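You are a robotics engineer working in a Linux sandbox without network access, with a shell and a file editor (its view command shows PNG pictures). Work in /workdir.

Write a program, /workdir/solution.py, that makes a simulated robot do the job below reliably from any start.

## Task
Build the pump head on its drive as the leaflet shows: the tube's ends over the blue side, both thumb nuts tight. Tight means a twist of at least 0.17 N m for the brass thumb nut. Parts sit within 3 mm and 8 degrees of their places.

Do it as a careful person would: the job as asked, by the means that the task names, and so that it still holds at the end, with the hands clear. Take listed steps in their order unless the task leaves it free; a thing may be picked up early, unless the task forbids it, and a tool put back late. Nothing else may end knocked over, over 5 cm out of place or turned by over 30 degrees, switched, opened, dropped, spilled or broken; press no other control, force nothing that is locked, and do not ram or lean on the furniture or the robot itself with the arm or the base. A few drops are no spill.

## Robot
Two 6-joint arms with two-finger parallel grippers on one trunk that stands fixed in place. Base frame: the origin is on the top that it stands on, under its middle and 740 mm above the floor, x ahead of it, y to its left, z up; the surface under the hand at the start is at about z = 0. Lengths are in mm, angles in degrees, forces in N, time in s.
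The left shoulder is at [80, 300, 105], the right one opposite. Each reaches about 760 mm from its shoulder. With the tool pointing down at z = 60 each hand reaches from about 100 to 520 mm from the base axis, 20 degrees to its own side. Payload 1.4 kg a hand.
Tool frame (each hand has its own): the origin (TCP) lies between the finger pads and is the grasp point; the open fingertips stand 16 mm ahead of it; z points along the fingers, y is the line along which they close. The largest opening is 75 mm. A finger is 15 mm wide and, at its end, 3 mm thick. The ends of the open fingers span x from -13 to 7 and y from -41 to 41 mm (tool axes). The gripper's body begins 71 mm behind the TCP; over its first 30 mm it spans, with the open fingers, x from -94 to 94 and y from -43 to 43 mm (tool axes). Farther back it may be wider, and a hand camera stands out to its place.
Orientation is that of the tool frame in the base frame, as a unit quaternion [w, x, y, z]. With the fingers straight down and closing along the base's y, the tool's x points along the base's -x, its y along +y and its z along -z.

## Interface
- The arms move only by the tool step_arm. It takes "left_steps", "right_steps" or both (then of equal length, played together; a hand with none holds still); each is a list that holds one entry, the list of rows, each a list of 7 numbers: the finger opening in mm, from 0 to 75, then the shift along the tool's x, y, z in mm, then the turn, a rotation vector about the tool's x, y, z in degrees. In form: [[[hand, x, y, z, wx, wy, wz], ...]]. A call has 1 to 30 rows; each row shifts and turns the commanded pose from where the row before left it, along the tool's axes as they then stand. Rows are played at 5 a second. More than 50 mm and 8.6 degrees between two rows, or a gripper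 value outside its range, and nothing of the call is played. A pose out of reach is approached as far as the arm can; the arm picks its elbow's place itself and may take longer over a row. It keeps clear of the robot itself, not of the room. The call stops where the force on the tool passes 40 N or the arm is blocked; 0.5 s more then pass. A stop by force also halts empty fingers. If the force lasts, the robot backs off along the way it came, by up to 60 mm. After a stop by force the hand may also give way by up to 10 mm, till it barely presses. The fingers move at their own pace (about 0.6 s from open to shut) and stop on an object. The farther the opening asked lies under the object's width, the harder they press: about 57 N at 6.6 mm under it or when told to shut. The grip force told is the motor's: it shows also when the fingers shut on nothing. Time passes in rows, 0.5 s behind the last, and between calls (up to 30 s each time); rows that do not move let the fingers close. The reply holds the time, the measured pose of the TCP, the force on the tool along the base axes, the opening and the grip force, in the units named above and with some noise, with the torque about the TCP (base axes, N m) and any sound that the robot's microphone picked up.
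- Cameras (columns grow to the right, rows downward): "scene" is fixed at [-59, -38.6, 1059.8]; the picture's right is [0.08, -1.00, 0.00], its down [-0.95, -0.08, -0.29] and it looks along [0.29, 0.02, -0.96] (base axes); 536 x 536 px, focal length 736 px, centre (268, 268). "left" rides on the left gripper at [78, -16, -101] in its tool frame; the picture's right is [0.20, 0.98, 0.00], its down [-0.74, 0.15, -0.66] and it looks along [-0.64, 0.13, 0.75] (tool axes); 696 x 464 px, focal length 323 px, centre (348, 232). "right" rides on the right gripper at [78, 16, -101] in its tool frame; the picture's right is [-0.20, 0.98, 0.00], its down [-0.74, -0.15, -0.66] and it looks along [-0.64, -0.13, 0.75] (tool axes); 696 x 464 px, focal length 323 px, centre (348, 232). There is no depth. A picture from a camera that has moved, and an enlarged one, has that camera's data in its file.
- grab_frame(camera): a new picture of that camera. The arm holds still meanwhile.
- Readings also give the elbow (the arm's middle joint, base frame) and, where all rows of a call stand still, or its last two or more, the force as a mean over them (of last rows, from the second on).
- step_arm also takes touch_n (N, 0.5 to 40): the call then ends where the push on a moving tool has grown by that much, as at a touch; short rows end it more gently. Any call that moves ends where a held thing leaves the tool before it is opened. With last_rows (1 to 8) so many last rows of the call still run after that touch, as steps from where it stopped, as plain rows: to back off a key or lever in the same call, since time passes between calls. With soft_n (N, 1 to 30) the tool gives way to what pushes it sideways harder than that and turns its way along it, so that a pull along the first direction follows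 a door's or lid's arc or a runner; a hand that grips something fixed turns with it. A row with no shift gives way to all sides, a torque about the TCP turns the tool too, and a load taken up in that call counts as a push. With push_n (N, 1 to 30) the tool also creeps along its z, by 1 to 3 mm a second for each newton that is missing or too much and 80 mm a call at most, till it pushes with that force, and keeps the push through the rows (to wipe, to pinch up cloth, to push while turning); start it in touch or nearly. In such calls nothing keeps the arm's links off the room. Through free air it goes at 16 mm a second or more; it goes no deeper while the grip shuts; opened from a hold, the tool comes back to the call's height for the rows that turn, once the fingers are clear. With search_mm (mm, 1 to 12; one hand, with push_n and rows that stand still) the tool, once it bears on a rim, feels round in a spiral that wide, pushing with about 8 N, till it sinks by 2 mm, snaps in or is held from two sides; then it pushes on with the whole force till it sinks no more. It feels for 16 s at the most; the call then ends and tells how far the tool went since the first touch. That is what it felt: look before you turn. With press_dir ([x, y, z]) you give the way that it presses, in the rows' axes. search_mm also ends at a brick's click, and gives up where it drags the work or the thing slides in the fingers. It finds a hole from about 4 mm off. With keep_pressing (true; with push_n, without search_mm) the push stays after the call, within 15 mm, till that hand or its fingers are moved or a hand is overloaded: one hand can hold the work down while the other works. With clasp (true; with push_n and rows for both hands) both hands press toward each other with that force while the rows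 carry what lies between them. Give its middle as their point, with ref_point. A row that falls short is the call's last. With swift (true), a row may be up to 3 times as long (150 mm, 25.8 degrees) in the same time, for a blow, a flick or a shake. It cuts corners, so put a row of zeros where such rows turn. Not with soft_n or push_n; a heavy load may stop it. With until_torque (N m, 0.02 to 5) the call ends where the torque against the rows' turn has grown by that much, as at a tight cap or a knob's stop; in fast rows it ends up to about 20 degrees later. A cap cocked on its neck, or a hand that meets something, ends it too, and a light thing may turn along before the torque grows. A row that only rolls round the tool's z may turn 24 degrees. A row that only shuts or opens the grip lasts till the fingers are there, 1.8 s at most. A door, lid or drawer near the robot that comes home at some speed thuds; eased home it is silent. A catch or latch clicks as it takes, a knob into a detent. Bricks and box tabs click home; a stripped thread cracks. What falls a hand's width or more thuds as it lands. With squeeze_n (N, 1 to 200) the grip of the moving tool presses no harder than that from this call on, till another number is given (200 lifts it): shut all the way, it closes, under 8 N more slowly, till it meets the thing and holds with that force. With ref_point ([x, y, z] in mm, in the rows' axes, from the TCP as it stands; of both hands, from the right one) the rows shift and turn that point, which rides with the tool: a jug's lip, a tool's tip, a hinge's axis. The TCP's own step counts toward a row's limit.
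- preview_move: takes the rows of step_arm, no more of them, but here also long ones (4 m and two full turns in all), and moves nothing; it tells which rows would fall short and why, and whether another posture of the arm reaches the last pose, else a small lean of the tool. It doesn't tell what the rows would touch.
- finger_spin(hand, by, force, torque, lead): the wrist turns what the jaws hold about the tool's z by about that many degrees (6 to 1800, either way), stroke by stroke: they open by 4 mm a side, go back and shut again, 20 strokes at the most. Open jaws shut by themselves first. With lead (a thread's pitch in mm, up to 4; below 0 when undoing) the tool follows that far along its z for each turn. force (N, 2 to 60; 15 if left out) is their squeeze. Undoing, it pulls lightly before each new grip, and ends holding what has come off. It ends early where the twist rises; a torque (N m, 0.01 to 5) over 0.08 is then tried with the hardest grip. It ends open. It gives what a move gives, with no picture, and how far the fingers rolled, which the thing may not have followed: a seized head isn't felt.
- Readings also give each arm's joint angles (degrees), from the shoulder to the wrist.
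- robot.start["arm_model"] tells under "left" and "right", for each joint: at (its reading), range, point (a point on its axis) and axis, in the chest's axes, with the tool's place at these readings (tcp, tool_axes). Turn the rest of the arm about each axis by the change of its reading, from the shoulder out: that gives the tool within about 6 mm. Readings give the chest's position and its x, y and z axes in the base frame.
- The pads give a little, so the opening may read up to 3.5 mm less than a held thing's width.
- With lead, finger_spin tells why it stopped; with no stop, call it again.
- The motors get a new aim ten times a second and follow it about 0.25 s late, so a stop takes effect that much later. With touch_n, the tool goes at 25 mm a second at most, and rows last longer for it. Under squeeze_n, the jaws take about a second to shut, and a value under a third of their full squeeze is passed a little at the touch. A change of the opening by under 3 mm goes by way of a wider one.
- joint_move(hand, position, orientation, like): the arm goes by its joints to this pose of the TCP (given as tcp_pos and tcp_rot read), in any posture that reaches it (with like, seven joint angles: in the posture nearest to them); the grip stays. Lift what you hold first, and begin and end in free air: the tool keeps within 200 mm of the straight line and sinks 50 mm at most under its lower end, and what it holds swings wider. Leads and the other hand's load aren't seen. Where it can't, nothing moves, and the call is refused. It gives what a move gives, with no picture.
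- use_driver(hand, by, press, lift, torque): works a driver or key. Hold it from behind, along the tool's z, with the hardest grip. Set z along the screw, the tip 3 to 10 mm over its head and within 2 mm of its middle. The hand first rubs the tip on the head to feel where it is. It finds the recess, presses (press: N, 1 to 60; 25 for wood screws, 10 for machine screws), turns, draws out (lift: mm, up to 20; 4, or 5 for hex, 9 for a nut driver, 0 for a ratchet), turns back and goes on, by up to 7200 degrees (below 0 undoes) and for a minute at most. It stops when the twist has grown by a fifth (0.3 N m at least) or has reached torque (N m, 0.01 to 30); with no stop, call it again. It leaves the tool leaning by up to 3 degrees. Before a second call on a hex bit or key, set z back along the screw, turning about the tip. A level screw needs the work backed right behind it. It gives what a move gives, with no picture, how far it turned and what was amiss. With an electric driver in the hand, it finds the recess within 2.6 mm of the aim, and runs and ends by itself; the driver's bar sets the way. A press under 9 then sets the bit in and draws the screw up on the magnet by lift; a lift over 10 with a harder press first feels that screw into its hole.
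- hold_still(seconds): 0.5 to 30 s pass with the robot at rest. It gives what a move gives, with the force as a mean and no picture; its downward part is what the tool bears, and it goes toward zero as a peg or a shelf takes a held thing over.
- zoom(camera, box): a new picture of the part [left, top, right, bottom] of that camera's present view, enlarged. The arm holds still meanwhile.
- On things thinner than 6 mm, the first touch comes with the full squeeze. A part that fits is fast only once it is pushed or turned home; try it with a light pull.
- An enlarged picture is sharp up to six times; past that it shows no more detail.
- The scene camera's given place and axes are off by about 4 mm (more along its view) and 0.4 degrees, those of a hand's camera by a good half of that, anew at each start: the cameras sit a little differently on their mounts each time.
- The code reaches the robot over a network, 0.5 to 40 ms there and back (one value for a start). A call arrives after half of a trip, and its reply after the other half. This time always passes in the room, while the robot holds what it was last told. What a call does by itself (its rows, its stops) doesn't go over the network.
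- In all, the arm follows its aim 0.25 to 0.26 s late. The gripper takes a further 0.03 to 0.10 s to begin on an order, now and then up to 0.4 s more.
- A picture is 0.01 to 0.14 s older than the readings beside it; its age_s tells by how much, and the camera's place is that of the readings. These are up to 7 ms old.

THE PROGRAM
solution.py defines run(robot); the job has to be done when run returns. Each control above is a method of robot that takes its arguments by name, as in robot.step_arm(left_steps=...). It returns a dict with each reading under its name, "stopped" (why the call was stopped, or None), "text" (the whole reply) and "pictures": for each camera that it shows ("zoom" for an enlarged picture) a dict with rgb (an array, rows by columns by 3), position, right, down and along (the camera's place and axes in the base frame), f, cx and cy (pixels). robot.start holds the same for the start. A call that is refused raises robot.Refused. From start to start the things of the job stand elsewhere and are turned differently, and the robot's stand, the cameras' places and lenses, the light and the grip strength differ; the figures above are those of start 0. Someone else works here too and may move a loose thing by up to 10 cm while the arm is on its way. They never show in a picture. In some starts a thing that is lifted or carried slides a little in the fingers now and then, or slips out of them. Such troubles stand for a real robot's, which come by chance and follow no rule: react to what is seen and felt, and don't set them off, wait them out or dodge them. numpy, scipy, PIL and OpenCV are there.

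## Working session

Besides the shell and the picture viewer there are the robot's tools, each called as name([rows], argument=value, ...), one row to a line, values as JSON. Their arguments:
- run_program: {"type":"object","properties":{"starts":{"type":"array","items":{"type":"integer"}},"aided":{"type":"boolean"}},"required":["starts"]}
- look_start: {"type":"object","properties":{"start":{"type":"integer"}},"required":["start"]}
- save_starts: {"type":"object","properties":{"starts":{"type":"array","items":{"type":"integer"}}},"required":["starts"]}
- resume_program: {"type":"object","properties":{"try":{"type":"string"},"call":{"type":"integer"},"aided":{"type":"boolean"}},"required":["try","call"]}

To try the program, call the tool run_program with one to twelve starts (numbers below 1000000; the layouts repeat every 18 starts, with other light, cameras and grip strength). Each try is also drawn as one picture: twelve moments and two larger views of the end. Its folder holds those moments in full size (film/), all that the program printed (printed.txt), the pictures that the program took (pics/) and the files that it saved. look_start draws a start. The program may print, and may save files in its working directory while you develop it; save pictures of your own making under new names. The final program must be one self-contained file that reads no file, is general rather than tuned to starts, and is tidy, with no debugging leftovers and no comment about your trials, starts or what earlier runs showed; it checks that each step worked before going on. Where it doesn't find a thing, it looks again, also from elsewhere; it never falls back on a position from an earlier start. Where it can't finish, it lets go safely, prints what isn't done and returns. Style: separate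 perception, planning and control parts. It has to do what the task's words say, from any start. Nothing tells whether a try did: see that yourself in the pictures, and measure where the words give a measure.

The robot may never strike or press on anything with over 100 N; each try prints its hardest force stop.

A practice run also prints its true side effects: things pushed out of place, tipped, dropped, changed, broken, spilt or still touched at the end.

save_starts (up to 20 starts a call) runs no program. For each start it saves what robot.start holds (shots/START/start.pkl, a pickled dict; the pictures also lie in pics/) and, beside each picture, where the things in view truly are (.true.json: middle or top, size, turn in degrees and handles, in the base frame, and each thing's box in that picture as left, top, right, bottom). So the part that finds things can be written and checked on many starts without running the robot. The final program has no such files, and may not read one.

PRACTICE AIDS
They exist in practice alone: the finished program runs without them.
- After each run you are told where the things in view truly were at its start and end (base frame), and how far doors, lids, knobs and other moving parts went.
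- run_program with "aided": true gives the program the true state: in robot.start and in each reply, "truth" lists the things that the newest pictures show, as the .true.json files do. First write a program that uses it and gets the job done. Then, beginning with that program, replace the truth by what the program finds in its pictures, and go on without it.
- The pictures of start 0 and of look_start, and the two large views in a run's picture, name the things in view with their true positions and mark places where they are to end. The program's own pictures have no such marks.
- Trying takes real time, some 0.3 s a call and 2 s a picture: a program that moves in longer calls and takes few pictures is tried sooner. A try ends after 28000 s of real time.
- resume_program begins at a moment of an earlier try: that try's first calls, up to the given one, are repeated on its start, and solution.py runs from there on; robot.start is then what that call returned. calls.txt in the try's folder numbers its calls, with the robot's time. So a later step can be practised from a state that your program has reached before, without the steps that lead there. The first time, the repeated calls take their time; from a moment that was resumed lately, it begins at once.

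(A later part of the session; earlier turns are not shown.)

```bash
cd /workdir; cat src/c_models.py src/e_find.py
```

```text
DECK = 58.0
STUD_TOP = DECK + 46
STUDS = [(-54.0, 0.0), (54.0, 0.0)]
PINS = [tuple(p[:2]) for p in around(18.0, 0, start=90, end=450, count=3)]


def triangle(radius, z):
    return around(radius, z, start=90, end=450, count=3)


def drive_model():
    edges = polygon(rectangle(-70, 70, -57.1, -47.1, DECK + 0.1), BLUE, 1.5)
    corners = np.array(rectangle(-70.5, 70.5, -55.4, 55.4, DECK - 4.5))
    for a, b in zip(corners, np.roll(corners, -1, 0)):
        edges.append(Outline(a, b, 4.5, ANY, facing=np.cross(unit(b - a), UP) + UP, step=3.0))
        edges.append(Outline(a, [*a[:2], 8], 4.5, ANY, 0.5, facing=np.sign(a * [1, 1, 0]), step=3.0))
    for centre in STUDS:
        edges += [upright(3, DECK + 4, STUD_TOP - 2, ANY, centre, step=1.5), ring(2.05, STUD_TOP, ANY, centre, 0.3)]
    edges += polygon(triangle(6.9, DECK + 7.5), ANY, 0.3, trim=1.5)
    body = np.vstack([block((-74.5, 74.5), (-59.5, 59.5), (0, DECK - 4)), block((-71, 71), (-56, 56), (0, DECK))])
    shaft = np.vstack([triangle(7.5, DECK), triangle(6.5, DECK + 7)])
    return Model("drive", [body, shaft] + [cylinder(3, DECK, STUD_TOP - 1, c, 8) for c in STUDS], edges, detail=2.5)


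def rotor_model():
    edges = [ring(25, 7.6, ANY), ring(25, 0.5, DARK), upright(25, 0.5, 7.5, DARK)]
    edges += polygon(triangle(8.66, 8), ANY, step=1.0)
    for centre in PINS:
        edges += [upright(3, 10, 28, ANY, centre, step=1.5), ring(1.8, 31, ANY, centre, 0.4)]
    return Model("rotor", [cylinder(25, 0, 7.7)] + [cylinder(3, 8, 29.5, c, 8) for c in PINS], edges, 120.0, 31.0)


def roller_model():
    edges = [ring(9.53, 15.4, ANY, weight=0.8, step=1.0), ring(9.0, 16, ANY, step=1.0),
             ring(9.53, 0.55, ANY, weight=0.5, step=1.0), upright(9.53, 1, 15, ANY, step=1.0),
             ring(3.28, 14.8, ANY, weight=0.8, step=0.7, sunk=1.0), ring(4.35, 16, ANY, weight=0.5, step=0.7),
             ring(3.28, 1.2, ANY, weight=0.8, step=0.7, sunk=-1.0), ring(4.35, 0, ANY, weight=0.5, step=0.7)]
    return Model("roller", [np.vstack([cylinder(9.5, 0, 15.4), around(9.0, 16)])], edges, 0.0)


def disc_model():
    edges = [ring(25, 7.5, RED), ring(25, 0.45, RED), upright(25, 0.5, 7.5, RED)]
    for centre in PINS:
        edges += [ring(3.4, 7, ANY, centre, sunk=1.3), ring(4.45, 8, ANY, centre, 0.4)]
    return Model("disc", [cylinder(25, 0, 7.6)], edges, 120.0, 8.0)


def track_model():
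    arc = dict(start=-40.0, end=220.0)
    edges = [ring(44.6, 34, ANY, **arc), ring(32.5, 34, ANY, **arc), ring(44.6, 0, GREEN, weight=0.5, **arc)]
    for angle in arc.values():
        a, b = (around(r, 34, start=angle, end=angle, count=1)[0] for r in (33.5, 43.5))
        edges.append(line(a, b, (0, -1, 0), ANY))
    for centre in STUDS:
        edges += [ring(10, 34, ANY, centre), ring(3.4, 34, DARK, centre), upright(10, 1, 33, ANY, centre, 0.5)]
    steps = np.linspace(*arc.values(), 14)
    pieces = [np.vstack([around(r, z, start=a, end=b, count=2) for r in (33, 44.6) for z in (0, 34)])
              for a, b in zip(steps, steps[1:])]
    pieces += [cylinder(10, 0, 34, c, 12) for c in STUDS]
    pieces += [block((x - 4, x + 4), (-59, -22), (12, 20)) for x in (-27, 27)]
    return Model("track", pieces, edges)


def cover_model():
    edges = [side for z in (0, 5) for side in polygon(rectangle(-66, 66, -40, 40, z), ANY, step=3.0, trim=5)]
    edges += [ring(10, 21.5, ANY, step=1.5), ring(10, 11, DARK, step=1.5), upright(10, 11, 21.5, DARK)]
    edges += [ring(3.5, 5, ANY, centre, 0.5) for centre in STUDS]
    return Model("cover", [block((-66, 66), (-40, 40), (0, 5)), cylinder(10, 10, 22)], edges, 180.0, 23.0)


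def nut_model():
    edges = [knurl(11.4, 12.5, 15, ANY), knurl(11.4, 12.5, 4, ANY, 0.5), ring(3.3, 15, ANY, weight=0.4, step=0.7),
             ring(3.3, 0, ANY, weight=0.4, step=0.7)]
    return Model("nut", [cylinder(11.8, 4, 15), cylinder(7, 0, 4, count=8)], edges, 18.0)


def nut_faces_model():
    edges = [ring(3.3, 15, ANY, step=0.7), ring(3.3, 1.1, ANY, step=0.7, sunk=-1.0), ring(4.4, 0, ANY, step=0.7),
             ring(6.5, 0, ANY, step=0.7), upright(7, 0.5, 3.8, ANY, step=0.7)]
    return Model("nut faces", NUT.solid.pieces, edges)


def board_model(name, x, y, pieces, edges):
    edges = edges + polygon(rectangle(-x, x, -y, y, 6), ANY, 0.5, step=5.0, trim=10)
    edges += polygon(rectangle(-x, x, -y, y, 0), DARK, step=5.0, trim=10)
    return Model(name, [block((-x, x), (-y, y), (0, 6))] + pieces, edges)


def rotor_board_model():
    stands, pegs = [(-48, 33), (48, 33)], [(-55, -43), (0, -43), (55, -43)]
    return board_model("rotor board", 95, 80, [cylinder(20, 6, 14, c, 12) for c in stands]
                       + [cylinder(3, 6, 15, c, 6) for c in pegs],
                       [ring(20, 14, ANY, c, 0.3, step=5.0) for c in stands] + [ring(2.5, 15, LIGHT, c, 0.2) for c in pegs])


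def housing_board_model():
    return board_model("housing board", 100, 125, [block((x - 4, x + 4), (40, 110), (6, 16)) for x in (-30, 30)],
                       [side for x in (-30, 30) for side in polygon(rectangle(x - 4, x + 4, 40, 110, 16), ANY, 0.3, 4.0)])


def leaflet_model():
    corners = np.array([[-210, -96, 0], [210, -96, 0], [210, 50, 265], [-210, 50, 265]], float)
    edges = [line(a, b, a + b - 2 * corners.mean(0), look, step=6.0)
             for a, b, look in zip(corners, np.roll(corners, -1, 0), (LIGHT, ANY, ANY, ANY))]
    return Model("leaflet", [np.vstack([corners, block((-210, 210), (96,), (0,))])], edges)


def fingertips_model():
    edges = []
    for s in (1, -1):
        y = 37.5 * s
        edges += [line((6, y, 16), (-3.3, y, 16), UP, DARK, step=0.8), line((-5.3, y, 14.9), (-22.3, y, -5), (-1, 0, 0), DARK),
                  line((7, y + 0.5 * s, 16), (7, y + 2.3 * s, 16), UP, DARK),
                  line((7, y + 2.97 * s, 14.9), (7, y + 6.26 * s, -4.9), (0, s, 0), DARK, step=1.5)]
    return Model("fingertips", [block((-30, -29), (-1, 1), (-70, -69))], edges, height=1.0)


FINGERTIPS, BOARDS = fingertips_model(), (rotor_board_model(), housing_board_model())
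DRIVE, ROTOR, ROLLER, DISC = drive_model(), rotor_model(), roller_model(), disc_model()
TRACK, COVER, NUT = track_model(), cover_model(), nut_model()
DRIVE_WITH_TRACK = Model("drive", DRIVE.solid.pieces + [piece + UP * DECK for piece in TRACK.solid.pieces],
                         DRIVE.edges + [Raised(edge, DECK, 0.7) for edge in TRACK.edges], detail=DRIVE.detail)
NUT_FACES, NUT_TURNED_OVER = nut_faces_model(), pose([0, 0, 19], rot([180, 0, 0]))
PARTS = (ROTOR, ROLLER, DISC, TRACK, COVER, NUT)
KNOB = Solid(COVER.solid.pieces[1:])
LEAFLET = leaflet_model()


def finger_pieces(side, opening):
    """A finger as stacked wedges; each level is its z, how far it reaches back along x, and its thickness."""
    levels = [(16, -4.5, 2.9), (-6, -23.5, 6.6), (-35, -52, 20), (-50, -98, 26), (-70, -98, 26)]
    rims = [block((back, 7), (side * opening / 2, side * (opening / 2 + thick)), (z,)) for z, back, thick in levels]
    return [np.vstack(pair) for pair in zip(rims, rims[1:])]


@functools.lru_cache(maxsize=None)
def hand_solid(opening):
    return Solid(finger_pieces(1, opening) + finger_pieces(-1, opening)
                 + [block((-94, 7), (-43, 43), (-86, -60)), cylinder(30, -200, -86, (-44, 0), 8)])


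class Thing:
    """A model at its place in the base frame."""

    def __init__(self, model, frame):
        self.model, self.frame = model, frame
        self.mounted = False

    @property
    def corners(self):
        return apply(self.frame, self.model.corners)

    @property
    def middle(self):
        return apply(self.frame, UP * self.model.height / 2)

    @property
    def lying(self):
        return tilt_of(self.frame) > 45

    @property
    def on_drive(self):
        return self.middle[2] > DECK

    @property
    def screen(self):
        return KNOB if self.model is COVER else self.model.solid, self.frame, 0.3

    @property
    def obstacle(self):
        """The solid to keep clear of, with its pose; the leaflet is only seen from afar and gets more room."""
        return self.model.solid, self.frame @ pose([0, -15 * (self.model is LEAFLET), 0])

    def distance(self, point, reach=40.0):
        return self.model.solid.distance(apply(inv(self.frame), [point]), reach)[0]

    def least_turned(self, frame):
        """Among the poses that look like the given one, the one that is least turned from the thing's own."""
        change = inv(self.frame) @ frame
        turn = yaw_of(change) if tilt_of(change) < 20 else 0.0
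        return frame @ pose(yaw=math.remainder(turn, self.model.period or 1e-3) - turn)

    def repeats(self, other):
        """Whether the two are of one kind and take up the same room."""
        return self.model is other.model and np.linalg.norm(self.middle - other.middle) < 1.5 * self.model.radius

    def may_be(self, other, view):
        """Whether the two are alike and lie on nearly one line of sight."""
        alike = self.model is other.model or {self.model, other.model} == set(BOARDS)
        aside = np.linalg.norm(np.cross(other.middle - self.middle, unit(self.middle - view.eye)))
        return alike and aside < min(self.model.radius, 60) + 8 * view.doubt


# ---------------------------------------------------------------- perception: finding things on the table

class Clue:
    """How a kind of thing shows from afar: a patch of some colour at some height, set off from a ring around it.

    A fit is sought within reach of the patch, in turns a step apart, and is believed if it scores over sure.
    """

    def __init__(self, count, look, height, patch, surround, least, reach, step, sure):
        self.count, self.look, self.height, self.patch, self.surround = count, np.float32(look), height, patch, surround
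        self.least, self.reach, self.step, self.sure = least, reach, step, sure


CLUES = {DRIVE: Clue(1, (1.1, 0.2, -1.0), DECK, (0, 50), (95, 115), 0.05, 30, 4, 0.65),
         BOARDS[1]: Clue(1, (-1.0, -0.3, 0.8), 6, (0, 95), None, 0.1, 60, 3, 0.66),
         BOARDS[0]: Clue(1, (-1.0, -0.3, 0.8), 6, (0, 75), None, 0.1, 60, 3, 0.66),
         TRACK: Clue(1, GREEN, 30, (25, 50), (70, 90), 0.05, 25, 6, 0.6),
         DISC: Clue(1, RED, 16, (0, 22), (34, 44), 0.15, 12, 15, 0.6),
         NUT: Clue(2, (0.3, 0.7, -1.0), 14, (0, 11), (18, 28), 0.14, 8, 9, 0.76),
         ROLLER: Clue(3, LIGHT, 16, (3.5, 9), (12, 22), 0.14, 7, 20, 0.73),
         ROTOR: Clue(1, (0, -0.2, -0.8), 10, (0, 22), (32, 42), 0.15, 14, 12, 0.66),
         COVER: Clue(1, DARK, 24, (0, 8), (17, 25), 0.25, 10, 4, 0.7)}


def table_grid(xs, ys, cell, z):
    return np.stack(np.meshgrid(np.arange(*xs, cell), np.arange(*ys, cell), [z]), -1)[:, :, 0]


def in_sight(view, points, border=2.0):
    """Which points a view shows steeply enough to tell where they are."""
    rays = points - view.eye
    return view.contains(view.project(points), border) & ((rays ** 2).sum(-1) * math.radians(view.doubt) < -45 * rays[..., 2])


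def commonest(colours):
    """The commonest among logarithmic colours that are neither dark nor far from grey."""
    tints = colours - colours.mean(1, keepdims=True)
    light = colours.mean(1) > np.percentile(colours.mean(1), 80) - 0.5
    centre = np.zeros(3)
    for width in (0.06, 0.04, 0.03, 0.02):
        weights = light * np.exp(-(((tints - centre) / width) ** 2).sum(1) / 2) + 1e-12
        centre = np.average(tints, 0, weights)
    return np.average(colours, 0, weights)


class TableMap:
    """A view laid out flat on the table, as the logarithm of each colour over the table's own."""

    CELL = 2.0

    def __init__(self, view, screens):
        self.view = view
        self.points = table_grid((-140, 700), (-690, 690), self.CELL, 15.0)
        self.shown = in_sight(view, self.points)
        for screen in screens:
            self.blank(screen)
        self.colours = np.log(view.sample(view.project(self.points), 1.0).clip(0) + 12)
        if self.shown[::3, ::3].any():
            self.colours -= commonest(self.colours[::3, ::3][self.shown[::3, ::3]])

    def blank(self, screen):
        """Leaves out what a screen hides."""
        coarse = self.points[1::3, 1::3]
        hidden = screened(coarse.reshape(-1, 3), self.view.eye, [screen], 3.0).reshape(coarse.shape[:2])
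        self.shown &= ~hidden.repeat(3, 0).repeat(3, 1)

    def mean_over(self, values, radii, sector=(0, 360)):
        """The mean of the shown values over a part of a ring around each cell, and the share of it that is shown."""
        n = int(radii[1] / self.CELL) + 1
        x, y = np.mgrid[-n:n + 1, -n:n + 1] * self.CELL
        kernel = np.float32((np.hypot(x, y) >= radii[0]) & (np.hypot(x, y) < radii[1])
                            & ((np.degrees(np.arctan2(y, x)) - sector[0]) % 360 < sector[1]))
        total, share = (cv2.filter2D(np.float32(v * self.shown), -1, kernel / kernel.sum()) for v in (values, 1))
        return total / np.maximum(share, 0.05), share

    def spots(self, clue):
        """Places that answer to a clue, the best first."""
        values = self.colours @ clue.look
        answer, share = self.mean_over(values, clue.patch)
        if clue.surround:
            sides = np.sort([self.mean_over(values, clue.surround, (start, 45))[0] for start in range(0, 360, 45)], 0)
            answer = answer - sides[-2]
        answer = answer * np.clip(share * 2.5 - 1, 0, 1)
        size = int(clue.patch[1] / self.CELL) | 1
        peaks = (answer == cv2.dilate(answer, np.ones((size, size)))) & (answer > clue.least)
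        return self.view.on_level(self.view.project(self.points[peaks][np.argsort(-answer[peaks])]), clue.height)

    def clutter(self):
        """Points on whatever is not bare table."""
        grey = self.colours.mean(-1)
        odd = self.shown & ((np.ptp(self.colours, axis=-1) > 0.16) | (grey > 0.28))
        return self.points[::4, ::4][cv2.erode(np.uint8(odd), np.ones((5, 5)))[::4, ::4] > 0]


def laid(model, place, heading):
    """The pose of a round part that lies on its side at a place, with its x down and its top toward the heading."""
    return pose(place, yaw=heading) @ pose([-model.height / 2, 0, model.radius], rot([0, 90, 0]))


def rests(model, place):
    """For each way in which a model may rest at a place, its poses."""
    ways = [[pose(place, yaw=yaw) for yaw in np.arange(0, max(model.period, 1), CLUES[model].step)]]
    if model in (ROLLER, NUT):
        ways.append([laid(model, place, heading) for heading in range(0, 180 if model is ROLLER else 360, 15)])
    return ways


def footing(view, model, spot, things):
    """The place on the table or on a board at which a model rests if its patch shows at a spot."""
    height, floor = CLUES[model].height, 0.0
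    for level in (6.0, 14.0) if model in PARTS else ():
        under = view.on_level(view.project(spot), level + height - 4) * [1, 1, 0] + UP * (level - 1)
        if any(thing.model in BOARDS and thing.distance(under) < 0 for thing in things):
            floor = level
    return view.on_level(view.project(spot), height + floor) * [1, 1, 0] + UP * floor


def examine(view, model, poses, reach, screens, askew=False):
    """Fits a model that rests near one of the poses; what is hidden of it counts against the fit."""
    places = np.array([frame[:3, 3] for frame in poses])
    crop = view.cropped(np.vstack([places, places + UP * model.height]), model.radius * 1.3 + reach + 10,
                        25 / model.radius ** 0.7)
    may_tilt = askew or model in (ROTOR, DISC, TRACK, COVER)
    tilt = 15.0 if askew else 8.0 if may_tilt else 5.0 if model in PARTS else view.doubt
    spread = [6, 6, 2 + 2 * view.doubt, tilt, tilt, 8]
    fit = hunt(crop, model, poses, reach, spread, screens, 0.8, 0.45, rounds=3 * may_tilt)
    if reach > 20:
        level = pose(view.on_level(view.project(fit.frame[:3, 3]), poses[0][2, 3]), yaw=yaw_of(fit.frame))
        fit = max(fit, match(crop, model, variants(level, view, (-3, 0, 3)), min(reach / 3, 20), spread, screens))
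    return Fit(fit.frame, fit.score * min(fit.share / (0.6 if model.radius > 20 else 0.8), 1), fit.share)


def find_fallen(view, model, built, screens):
    """Seeks a part that rests, perhaps askew, on the built things, of which the drive is the first."""
    step, heights = max(25.0, model.radius), np.arange(STUD_TOP, DECK - 3, -2.0)
    screens, fits = screens + [thing.screen for thing in built], []
    for place in apply(built[0].frame, table_grid((step / 2 - 75, 76), (step / 2 - 62, 63), step, 0.0).reshape(-1, 3)):
        under = [any(thing.distance(place + UP * (z - 1)) < 0 for thing in built) for z in heights]
        foot = place + UP * heights[np.argmax(under)]
        fits += [examine(view, model, poses, 0.7 * step, screens, askew=True) for poses in rests(model, foot)]
    found = [Thing(model, fit.frame) for fit in sorted(fits, reverse=True) if fit.score > CLUES[model].sure - 0.05]
    return [thing for thing in found if thing.on_drive and not any(map(thing.repeats, built))][:1]


def find_leaflet(view, screens):
    """The leaflet stands somewhere on the far side of the table and faces the robot."""
    poses = [pose([x, y, 0], yaw=yaw) for x in range(500, 720, 50) for y in range(-350, 351, 50) for yaw in range(-114, -65, 4)]
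    fit = examine(view, LEAFLET, poses, 45, screens)
    return [Thing(LEAFLET, fit.frame)] if fit.score > 0.7 else []


def candidates(table, model, things, screens):
    """Fits of a model at the places that answer to its clue, as (fit, model)."""
    clue, view = CLUES[model], table.view
    spots = table.spots(clue)[:missing(model, things) + (7 if clue.surround else 2)] if missing(model, things) else []
    places = [footing(view, model, spot, things) for spot in spots]
    return [(max(examine(view, model, poses, clue.reach, screens) for poses in rests(model, place)), model) for place in places]


def missing(model, things):
    return max(CLUES[model].count - sum(thing.model is model for thing in things), 0)


def scan(view, known, screens, shunned=()):
    """Finds in a view the things that are neither known nor shunned; gives the sure ones and the doubtful ones."""
    things = known + ([] if any(thing.model is LEAFLET for thing in known) else find_leaflet(view, screens))
    screens = screens + [thing.screen for thing in things if thing.model not in BOARDS]
    table, doubtful = TableMap(view, screens), []
    for rivals in ((DRIVE,), BOARDS, (TRACK,), (DISC,), (NUT,), (ROLLER,), (ROTOR,), (COVER,)):
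        found = [candidate for model in rivals for candidate in candidates(table, model, things, screens)]
        for fit, model in sorted(found, key=first, reverse=True):
            thing = Thing(model, fit.frame)
            if not missing(model, things) or any(thing.may_be(other, view) for other in [*things, *doubtful, *shunned]):
                continue
            if fit.score > CLUES[model].sure:
                things.append(thing)
                if model not in BOARDS:
                    screens.append(thing.screen)
                    table.blank(thing.screen)
            elif fit.score > CLUES[model].sure - 0.15:
                doubtful.append(thing)
    return things[len(known):], doubtful
```

```bash
cd /workdir; cat src/d_fit.py; cat exp/trace.py exp/full.py exp/state.py exp/common.py; cat tmp/ed.py
```

```text
# ---------------------------------------------------------------- perception: pictures and model fitting

class View:
    """A picture with its camera, whose axes may be off by the doubt, in degrees."""

    def __init__(self, picture, balance=(1.0, 1.0, 1.0), frame=None, doubt=0.5):
        self.rgb = np.asarray(picture["rgb"], np.float32) * np.float32(balance)
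        if frame is None:
            u, _, vt = np.linalg.svd(np.array([picture[k] for k in ("right", "down", "along")], float).T)
            frame = pose(picture["position"], u @ vt)
        self.frame, self.doubt = frame, doubt
        self.f, self.centre = picture["f"], np.array([picture["cx"], picture["cy"]])
        self.size = np.array(self.rgb.shape[1::-1])
        self.smoothed = {}

    @property
    def eye(self):
        return self.frame[:3, 3]

    def project(self, points):
        local = apply(inv(self.frame), points)
        return self.centre + self.f * local[..., :2] / np.maximum(local[..., 2:], 1e-3)

    def on_level(self, pixels, z):
        """Where the rays through the pixels meet the level plane at height z."""
        flat = (np.asarray(pixels, float) - self.centre) / self.f
        rays = np.concatenate([flat, np.ones_like(flat[..., :1])], -1) @ self.frame[:3, :3].T
        return self.eye + rays * (z - self.eye[2]) / np.minimum(rays[..., 2:], -1e-3)

    def scale(self, point):
        """Pixels to a millimetre at a point."""
        return self.f / max((point - self.eye) @ self.frame[:3, 2], 1.0)

    def contains(self, pixels, border=0.0):
        return ((pixels > border) & (pixels < self.size - border)).all(-1)

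    def cropped(self, points, border, scale):
        """The part of the picture around the points, shrunk to so many pixels a millimetre at the most."""
        pixels, here = self.project(points), self.scale(points.mean(0))
        low = np.clip(pixels.min(0) - border * here, 0, self.size - 16).astype(int)
        high = np.clip(pixels.max(0) + border * here, low + 16, self.size).astype(int)
        step = max(1, round(here / scale))
        w, h = (high - low) // step
        rgb = self.rgb[low[1]:low[1] + h * step, low[0]:low[0] + w * step]
        cx, cy = (self.centre - low) / step
        return View(dict(rgb=cv2.resize(rgb, (w, h), interpolation=cv2.INTER_AREA), f=self.f / step, cx=cx, cy=cy), frame=self.frame)

    def sample(self, pixels, blur=0.7):
        if blur not in self.smoothed:
            self.smoothed[blur] = cv2.GaussianBlur(self.rgb, (0, 0), blur)
        grid = (pixels - 0.5).astype(np.float32).reshape(pixels.shape[0], -1, 2)
        found = cv2.remap(self.smoothed[blur], grid, None, cv2.INTER_LINEAR, borderMode=cv2.BORDER_REPLICATE)
        return found.reshape(*pixels.shape[:-1], 3)


def screened(points, eye, screens, extra=0.0):
    """Which points are hidden from the eye; a screen is a solid, its pose, and by how much it is taken larger."""
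    hidden = np.zeros(len(points), bool)
    for solid, place, grown in screens:
        hidden |= solid.hides(apply(inv(place), points), apply(inv(place), eye), grown + extra)
    return hidden


class Samples:
    """The points on a model's edges that one view shows, with the edges' normals in the picture."""

    def __init__(self, view, model, frame, screens=()):
        eye = apply(inv(frame), view.eye)
        seen = [edge.seen_from(eye) for edge in model.edges]
        group = np.concatenate([np.full(len(s[0]), i) for i, s in enumerate(seen)])
        points, tangents, outward = (np.vstack(column) for column in zip(*seen))
        world = apply(frame, points)
        pixels = view.project(world)
        sunk = np.array([edge.sunk for edge in model.edges])[group, None]
        facing = ~model.solid.hides(points + sunk * UP, eye, -0.35)
        shown = view.contains(pixels, 3) & facing & ~screened(world, view.eye, screens)
        self.share = shown.sum() / max(facing.sum(), 1)
        self.points, self.group, self.pixels = points[shown], group[shown], pixels[shown]
        along = unit(view.project(apply(frame, self.points + 0.1 * tangents[shown])) - self.pixels)
        out = view.project(apply(frame, self.points + 0.1 * outward[shown])) - self.pixels
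        self.normals = along[:, ::-1] * [1, -1]
        self.normals *= np.where((self.normals * out).sum(1) < 0, -1, 1)[:, None]
        self.looks = np.array([edge.look for edge in model.edges])[self.group]
        self.weights = np.array([edge.weight for edge in model.edges])[self.group]

    def thinned(self, cell):
        """The weights, lowered where many samples fall into one cell of the picture."""
        _, cells, counts = np.unique(np.floor(self.pixels / cell) @ [1, 1e4], return_inverse=True, return_counts=True)
        return self.weights * np.minimum(2 / counts[cells], 1)


def edge_strength(change, looks):
    """How well a change of colour, taken outward across edges, agrees with their looks."""
    grey = change.mean(-1, keepdims=True)
    anyway = np.sqrt(grey[..., 0] ** 2 + 2 * ((change - grey) ** 2).sum(-1))
    return np.where(looks.any(-1), -(change * looks).sum(-1), anyway)


def find_edges(view, samples, reach):
    """For each sample, the offset in pixels of the best edge within reach, and how clear that edge is."""
    pitch = max(0.5, reach / 12)
    offsets = np.arange(-math.ceil(reach / pitch) - 2, math.ceil(reach / pitch) + 3) * pitch
    along = samples.normals[:, ::-1] * [1, -1]
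    grid = (samples.pixels[:, None, None] + offsets[:, None, None] * samples.normals[:, None, None]
            + np.array([-1.5, 0, 1.5])[:, None] * max(1.0, pitch) * along[:, None, None])
    profile = view.sample(grid, max(0.7, round(pitch * 2) / 2)).mean(2)
    change = (profile[:, 2:] - profile[:, :-2]) / (2 * pitch) * max(1.0, pitch)
    strength = edge_strength(change, samples.looks[:, None])
    before, middle, after = strength[:, :-2], strength[:, 1:-1], strength[:, 2:]
    offsets = offsets[2:-2]
    merit = np.sqrt(np.maximum(middle, 0)) * (middle >= before) * (middle > after) * np.exp(-0.7 * (offsets / reach) ** 2)
    rows, best = np.arange(len(merit)), merit.argmax(1)
    a, b, c = before[rows, best], middle[rows, best], after[rows, best]
    clear = np.clip((b - 0.8) / 3.0, 0, 1) * (merit[rows, best] > 0)
    return offsets[best] + pitch * np.clip(0.5 * (a - c) / np.minimum(a - 2 * b + c, -1e-6), -1, 1), clear


def nudged(frame, step, pivot):
    """The frame shifted and turned about a pivot, by six numbers in its own axes."""
    turn = rot(step[3:])
    return frame @ pose(pivot + step[:3] - turn @ pivot, turn)


def offset_between(frame, other, pivot):
    relative = inv(frame) @ other
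    return np.concatenate([apply(relative, pivot) - pivot, rotvec(relative)])


def slopes(view, frame, samples, pivot):
    """Pixels that each sample moves along its normal for a millimetre or degree of the model."""
    to_camera = inv(view.frame) @ frame
    local = apply(to_camera, samples.points)
    pull = np.concatenate([samples.normals, -(samples.normals * local[:, :2]).sum(1, keepdims=True) / local[:, 2:]], 1)
    pull = (pull * view.f / local[:, 2:]) @ to_camera[:3, :3]
    return np.hstack([pull, np.radians(np.cross(samples.points - pivot, pull))])


class Fit:
    """A model's pose; the share tells how much of it is in view, the score how much of that was found there."""

    def __init__(self, frame, score=0.0, share=0.0):
        self.frame, self.score, self.share = frame, score, share

    def __lt__(self, other):
        return self.score < other.score


def support(slope, weights, hit):
    """The share of the edges that were found, halfway between its mean and its value in the worst direction."""
    across = unit(slope)
    found, expected = (across.T @ (across * w[:, None]) + np.eye(2) * pad for w, pad in ((weights * hit, 1), (weights, 2)))
    return (np.linalg.eigvals(np.linalg.solve(expected, found)).real.min() + (hit * weights).sum() / weights.sum()) / 2


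def refine(view, model, frame, spread, reach, screens=()):
    """Pulls a model onto the edges within reach of it; spread is how far each way it is likely to lie off."""
    fit, pivot = Fit(frame), UP * model.height * 0.6
    stiffness = np.diag(1.0 / np.square(spread))
    for reach in [reach * 0.6 ** i for i in range(12) if reach * 0.6 ** i > 0.3] + [0.3, 0.3]:
        samples = Samples(view, model, fit.frame, screens)
        if not len(samples.points):
            return Fit(frame)
        scale = view.scale(apply(fit.frame, pivot))
        span, noise = max(reach * scale, 2.0), max(0.12 * scale, 0.8)
        offsets, clear = find_edges(view, samples, span)
        slope = slopes(view, fit.frame, samples, pivot)
        drift, step = offset_between(frame, fit.frame, pivot), np.zeros(6)
        for _ in range(5):
            miss = offsets - slope @ step
            trust = samples.weights * clear / (1 + (3 * miss / span) ** 2) ** 2 / max(noise, span / 6) ** 2 / 4
            step = np.linalg.solve(slope.T @ (slope * trust[:, None]) + stiffness, slope.T @ (trust * offsets) - stiffness @ drift)
        hit = clear * (np.abs(offsets - slope @ step) < 1.5 * noise)
        fit = Fit(nudged(fit.frame, step, pivot), support(slope[:, :2], samples.thinned(2 * scale), hit), samples.share)
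    return fit


def sweep(view, model, frames, reach, grain, screens, keep=4):
    """Slides the model across the picture from each of the poses, and gives the best few places."""
    pivot = UP * model.height * 0.6
    scale = view.scale(apply(frames[len(frames) // 2], pivot))
    cell = max(1.0, scale * grain)
    small = cv2.resize(cv2.GaussianBlur(view.rgb, (0, 0), 0.6 * cell), None, fx=1 / cell, fy=1 / cell)
    n = int(reach * scale / cell) + 1
    gradient = np.stack([cv2.Sobel(small, -1, 1, 0), cv2.Sobel(small, -1, 0, 1)], -1) / 8
    norms = {look: np.hypot(*(edge_strength(gradient[..., i], np.array(look)) for i in (0, 1))) + 1.5
             for look in {edge.look for edge in model.edges}}
    maps, found = {}, []
    for frame in frames:
        samples = Samples(view, model, frame, screens)
        if len(samples.points) < 12:
            continue
        total = np.zeros((2 * n + 1, 2 * n + 1), np.float32)
        sectors = np.round(np.arctan2(samples.normals[:, 1], samples.normals[:, 0]) / (np.pi / 8)).astype(int) % 16
        alike = np.cos((sectors[:, None] - sectors) * np.pi / 8) ** 8 @ samples.weights
        weights = samples.thinned(2 * scale) * np.sqrt(alike.mean() / alike)
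        for (x, y), sector, group, weight in zip((samples.pixels / cell).astype(int), sectors, samples.group, weights):
            look = model.edges[group].look
            if (look, sector) not in maps:
                across = gradient @ np.float32([math.cos(sector * np.pi / 8), math.sin(sector * np.pi / 8)])
                agree = np.maximum(edge_strength(across, np.array(look)), 0) / norms[look]
                maps[look, sector] = np.pad(np.float32(agree ** 3), n + 1, constant_values=0.1)
            total += weight * maps[look, sector][y + 1:y + 2 * n + 2, x + 1:x + 2 * n + 2]
        total = cv2.GaussianBlur(total, (0, 0), 0.6) / (weights.sum() + 10)
        for y, x in np.argwhere((total == cv2.dilate(total, np.ones((5, 5)))) & (total > 0.8 * total.max())):
            shift = view.frame[:3, :2] @ (np.array([x - n, y - n]) * cell / view.scale(apply(frame, pivot)))
            found.append((total[y, x], shifted(frame, shift)))
    return sorted(found, key=lambda item: -item[0])[:keep]


def variants(frame, view, turns=(0,), depths=(0,)):
    """A pose turned about its own axis and shifted along the line of sight."""
    ray = unit(frame[:3, 3] - view.eye)
    return [shifted(frame @ pose(yaw=turn), ray * depth) for turn in turns for depth in depths]


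def centred(frame, tool):
    """The pose of a round part put halfway between the fingers, with its y along theirs."""
    hold = inv(tool) @ frame
    axis = unit(hold[:3, 2] * [1, 0, 1])
    return tool @ pose(hold[:3, 3] * [1, 0, 1], np.column_stack([np.cross([0, 1, 0], axis), [0, 1, 0], axis]))


def boss_placed(view, frame, screens):
    """The pose of a nut whose knurl lies as in the frame, with its boss at the end at which the view shows it."""
    return max((frame, frame @ NUT_TURNED_OVER), key=lambda way: refine(view, NUT_FACES, way, [0.3] * 6, 0.5, screens))


def match(view, model, guesses, reach, spread, screens=()):
    """Finds a model within so many millimetres of any of the guessed poses."""
    coarse = np.clip(model.radius / 16, 0.7, max(2.0, reach / 7))
    places = [place for grain in {coarse, min(coarse, model.detail)} for place in sweep(view, model, guesses, reach, grain, screens)]
    fits = [refine(view, model, frame, spread, max(3.0, 1.5 * coarse), screens) for _, frame in places]
    return max(fits, default=Fit(guesses[0]))


def hunt(view, model, guesses, reach, spread, screens, good=0.82, hopeless=0.0, rounds=8):
    """Matches a model, and while the fit is not good, again from poses scattered round that fit or round the guesses.

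    Things seldom lie on their sides, so such a fit loses some of its score.
    """
    best = match(view, model, guesses, reach, spread, screens)
    dice, pivot = np.random.default_rng(0), UP * model.height * 0.6
    for count in range(rounds):
        if not hopeless <= best.score < good - 0.03 * count:
            break
        afresh = count % 2
        centres = dice.choice(guesses if afresh else [best.frame], 20)
        scattered = [nudged(centre, dice.normal(size=6) * spread * 0.7, pivot) for centre in centres]
        best = max(best, match(view, model, scattered, reach if afresh else min(reach, 20), spread, screens))
    return Fit(best.frame, best.score - 0.08 * (tilt_of(best.frame) > 45), best.share)
# tracing wrappers, development only
LOG=[];CALLS=[0];DEPTH=[0];T0=time.process_time();LINES=[];SIM=[0.0];CAP=[1600]
def say(*a): LINES.append(f"{CALLS[0]:4d} {SIM[0]:5.0f}s"+"  "*DEPTH[0]+" "+" ".join(map(str,a)))
def shout(*a): say(*a);print(CALLS[0],*a)
class Spy:
    def __init__(s,r): s.r=r;s.start=r.start;s.Refused=r.Refused
    def __getattr__(s,n):
        def f(**k):
            try: r=getattr(s.r,n)(**k)
            except s.Refused as e: shout('REFUSED',n,e);raise
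            CALLS[0]+=1;SIM[0]=r.get('time',SIM[0])
            if SIM[0]>CAP[0]: raise TimeoutError('cap')
            if r.get('stopped'): say('!! stopped',n,r['stopped'])
            if any(w in r.get('text','') for w in ('sound','heard','short')): say('>>',n,[l for l in r['text'].split('\n') if not l.startswith(('left_','right_','chest'))])
            for p in r.get('pictures',{}).values(): p['call']=CALLS[0]
            return r
        return f
_vi=View.__init__
def _init(s,picture,*a,**k): _vi(s,picture,*a,**k);s.call=picture.get('call',0);s.balance=a[0] if a else 1
View.__init__=_init
def _logfit(v,model,frame,screens,fit,kind):
    say(f"  {kind} {model.name} s{fit.score:.2f} v{fit.share:.1f} pic{v.call} moved",offset_between(frame,fit.frame,UP*model.height/2).round(1))
    LOG.append(dict(call=v.call,model=model.name,track=model is DRIVE_WITH_TRACK,cam=v.frame.copy(),balance=v.balance,guess=frame,frame=fit.frame,score=fit.score,screens=[(s.pieces,f,g) for s,f,g in screens]))
_refine,_match,_examine,_scan,_hunt=refine,match,examine,scan,hunt;INNER=[0]
def refine(view,model,frame,spread,reach,screens=(),*a,**k):
    fit=_refine(view,model,frame,spread,reach,screens,*a,**k)
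    if not INNER[0]: _logfit(view,model,frame,screens,fit,'refine')
    return fit
def match(view,model,guess,reach,spread,screens=(),*a,**k):
    INNER[0]+=1
    try: fit=_match(view,model,guess,reach,spread,screens,*a,**k)
    finally: INNER[0]-=1
    if not INNER[0]: _logfit(view,model,guess[len(guess)//2],screens,fit,'match')
    return fit
def hunt(view,model,guess,reach,spread,screens=(),*a,**k):
    INNER[0]+=1
    try: fit=_hunt(view,model,guess,reach,spread,screens,*a,**k)
    finally: INNER[0]-=1
    if not INNER[0]: _logfit(view,model,guess[len(guess)//2],screens,fit,'hunt')
    return fit
def examine(view,model,*a,**k):
    INNER[0]+=1
    try: fit=_examine(view,model,*a,**k)
    finally: INNER[0]-=1
    if fit.score>0.55: say(f"  examine {model.name} s{fit.score:.2f} v{fit.share:.1f}",desc(fit.frame))
    return fit
def scan(view,*a,**k):
    t=time.process_time();r=_scan(view,*a,**k)
    say('scan from',view.eye.round(),f'cpu {time.process_time()-t:.0f}',show(r))
    cv2.imwrite(f'scan{CALLS[0]}.jpg',np.clip(view.rgb[...,::-1],0,255).astype(np.uint8),[1,93])
    pickle.dump(dict(f=view.f,centre=view.centre,frame=view.frame,doubt=view.doubt,known=[(t.model.name,t.frame,t.mounted) for t in a[0]],screens=[(s.pieces,f,g) for s,f,g in a[1]]),open(f'scan{CALLS[0]}.pkl','wb'))
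    return r
def show(x):
    if isinstance(x,Thing): return x.model.name+desc(x.frame)
    if isinstance(x,np.ndarray) and x.shape==(4,4): return desc(x)
    if isinstance(x,(tuple,list)): return '('+' '.join(map(show,x))+')'
    if isinstance(x,dict): return '('+' '.join(map(show,x))+')'
    if isinstance(x,Spot): return 'spot'+desc(x.frame())
    if isinstance(x,Seat): return f'seat{np.round(x.offset)}'
    if isinstance(x,Model): return x.name
    if isinstance(x,Worker): return x.arm.hand
    if isinstance(x,float): return f'{x:.2f}'
    if isinstance(x,np.ndarray) and x.size>12: return f'array{x.shape}'
    return str(x) if isinstance(x,(int,str,np.ndarray,type(None),bool)) else type(x).__name__
def trace(cls,name,after=None,before=True):
    if not hasattr(cls,name): return
    f=getattr(cls,name)
    def g(s,*a,**k):
        who=s.arm.hand[0] if hasattr(s,'arm') else s.hand[0] if hasattr(s,'hand') else ''
        if before: say(who,name,show(a));DEPTH[0]+=1
        try: r=f(s,*a,**k)
        except Setback as e:
            if not getattr(e,'told',0): shout('SETBACK in',name,e);e.told=1
            raise
        finally: DEPTH[0]-=before
        if after: say(who,name,'->',after(s,r,*a))
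        return r
    setattr(cls,name,g)
def _f(s): return f"F {s.reply[s.hand+'_wrist_force']} T {s.reply[s.hand+'_ft_torque']}"
for n in ('pick','release','meet_drive','put_down','tighten','start_nut','get_clear','sink','enter','insert'): trace(Worker,n)
for n in ('search','recover','mount','fasten','survey','withdraw','locate_drive'): trace(Job,n)
trace(Job,'plan',lambda s,r,*a:show(r)+f' cpu {time.process_time()-T0:.0f}')
trace(Worker,'see_work',lambda s,r,*a:show(r)+f" lag {s.arm.aim-s.arm.joints} {_f(s.arm)}",False)
trace(Worker,'see_held',lambda s,r,*a:f"hold {s.hold[:3,3]} axis {s.hold[:3,2]*57.3} width {s.arm.width}",False)
trace(Worker,'see_placed',lambda s,r,*a:a[0].model.name+desc(inv(s.bench.drive.frame)@a[0].frame),False)
trace(Worker,'see_loose',lambda s,r,*a:show(a[0]),False)
trace(Worker,'see_drive',lambda s,r,*a:f"bias {s.arm.kinematics.bias}",False)
trace(Worker,'travel',lambda s,r,*a:f"q {s.arm.joints.round()} at {s.arm.tool[:3,3].round()}",False)
trace(Worker,'twist',lambda s,r,*a:f"{len(a[1])} rows {a[2:]} -> {r}",False)
trace(Arm,'settle',lambda s,r,*a:f"miss {s.tool[:3,3]-a[0][:3,3]} rot {rotvec(s.tool@inv(a[0]))}",False)
trace(Arm,'lower',lambda s,r,*a:f"{r:.1f}",False)
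trace(Arm,'slide',lambda s,r,*a:f"miss {s.tool[:3,3]-a[0][:3,3]} {_f(s)}",False)
trace(Arm,'jump',lambda s,r,*a:f"{s.joints-a[0]}",False)
_play=Arm.play
def _playing(s,rows,*a,**k):
    q=s.joints;r=_play(s,rows,*a,**k)
    if 'until_torque' in k: say(f"  turned {rotvec(s.tool@inv(s.kinematics.forward(q)))} width {s.width} {_f(s)}")
    return r
Arm.play=_playing
trace(Planner,'choose',lambda s,r,*a:f"{s.kinematics.side} {r[0]:.1f} "+('' if r[1] is None else f"lean {np.degrees(np.arcsin(r[1][2,0]))*-1:.0f}"),False)
def dump():
    pickle.dump(LOG,open('fits.pkl','wb'));shout('cpu',round(time.process_time()-T0),'sim',SIM[0]);open('trace.txt','w').write('\n'.join(LINES)+'\n')
STATES=[]
_insist=Job.insist
def _insisting(s,action,*a,**k):
    if a:
        STATES.append(dict(call=CALLS[0],things=[(t.model.name,t.frame,t.mounted) for t in s.bench.things],span=s.bench.span,
            workers=[dict(drive_bias=w.drive_bias,bias=w.arm.kinematics.bias,mount=w.camera.mount,score=w.camera.mount_score,aim=w.arm.aim,opening=w.arm.opening) for w in s.workers]))
        pickle.dump(dict(start=s.scene.robot.start,states=STATES),open('states.pkl','wb'))
    return _insist(s,action,*a,**k)
Job.insist=_insisting
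def run(robot):
    import traceback
    try: Job(Spy(robot)).run()
    except Exception: shout(traceback.format_exc()[-900:])
    dump()
import glob,traceback
def restore(robot,runs,index):
    """Job as it was at the start of a step of whichever of the runs this resume belongs to."""
    now=robot.start
    ALL={m.name:m for m in (*BOARDS,*PARTS,DRIVE,LEAFLET)}
    def timeof(run,call): return [float(l.split()[1]) for l in open(run+'/calls.txt') if l.split()[0]==str(call)][0]
    cands=[]
    for run in runs:
        d=pickle.load(open(f'/workdir/runs/{run}/states.pkl','rb'));cands.append((abs(timeof(f'/workdir/runs/{run}',d['states'][index]['call'])-now['time']),run,d))
    _,run,d=min(cands,key=first);st=d['states'][index];print('restoring',run,st['call'])
    spy=Spy(robot);spy.start=d['start'];CALLS[0]=st['call']
    J=Job(spy)
    for n,f,m in st['things']:
        t=Thing(ALL[n],f);t.mounted=m;J.bench.things.append(t)
    J.bench.span=st['span']
    r=spy.hold_still(seconds=0.5)
    for w,s in zip(J.workers,st['workers']):
        w.arm.read(r);w.arm.aim=s['aim'];w.arm.opening=s['opening'];w.camera.mount=s['mount'];w.camera.mount_score=s['score']
        n=len(w.arm.kinematics.bias);pad=lambda b:None if b is None else np.r_[b,np.zeros(n)][:n]
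        w.drive_bias=pad(s['drive_bias']);w.arm.kinematics.bias=pad(s['bias'])
    return J
import pickle,time
np.set_printoptions(precision=2,suppress=True,linewidth=200)
def quat(R):
    q=Rotation.from_matrix(R).as_quat();return [float(q[3]),*map(float,q[:3])]
def tcp(r,h):
    q=r[h+'_tcp_rot'];return pose(r[h+'_tcp_pos'],Rotation.from_quat([*q[1:],q[0]]).as_matrix())
def desc(T): return f"[{T[0,3]:.1f} {T[1,3]:.1f} {T[2,3]:.1f}] y{yaw_of(T):.1f} t{tilt_of(T):.1f}"
MODELS={'spare pump drive':DRIVE,'pump rotor':ROTOR,'pump roller':ROLLER,'roller keeper disc':DISC,'tube track':TRACK,'pump head cover':COVER,'brass thumb nut':NUT,'pump leaflet':LEAFLET,'rotor parts board':BOARDS[0],'pump housing board':BOARDS[1]}
def true_things(truth):
    out=[]
    for t in truth:
        m=MODELS.get(t['name'])
        if m is None: continue
        T=pose(np.array(t['centre'])-[0,0,t['size'][2]/2],yaw=t['yaw'])
        if m is TRACK: T=T@pose([0,7,0])
        if m is LEAFLET: T[2,3]=0
        out.append(Thing(m,T))
    return out
def sub(p,*pairs):
    p='/workdir/'+p;s=open(p).read()
    for a,b in zip(pairs[::2],pairs[1::2]):
        assert s.count(a)==1,(s.count(a),a)
        s=s.replace(a,b)
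    open(p,'w').write(s)
def between(p,a,b,new):
    p='/workdir/'+p;s=open(p).read();i=s.index(a);j=s.index(b,i) if b else len(s)
    open(p,'w').write(s[:i]+new+s[j:])
```

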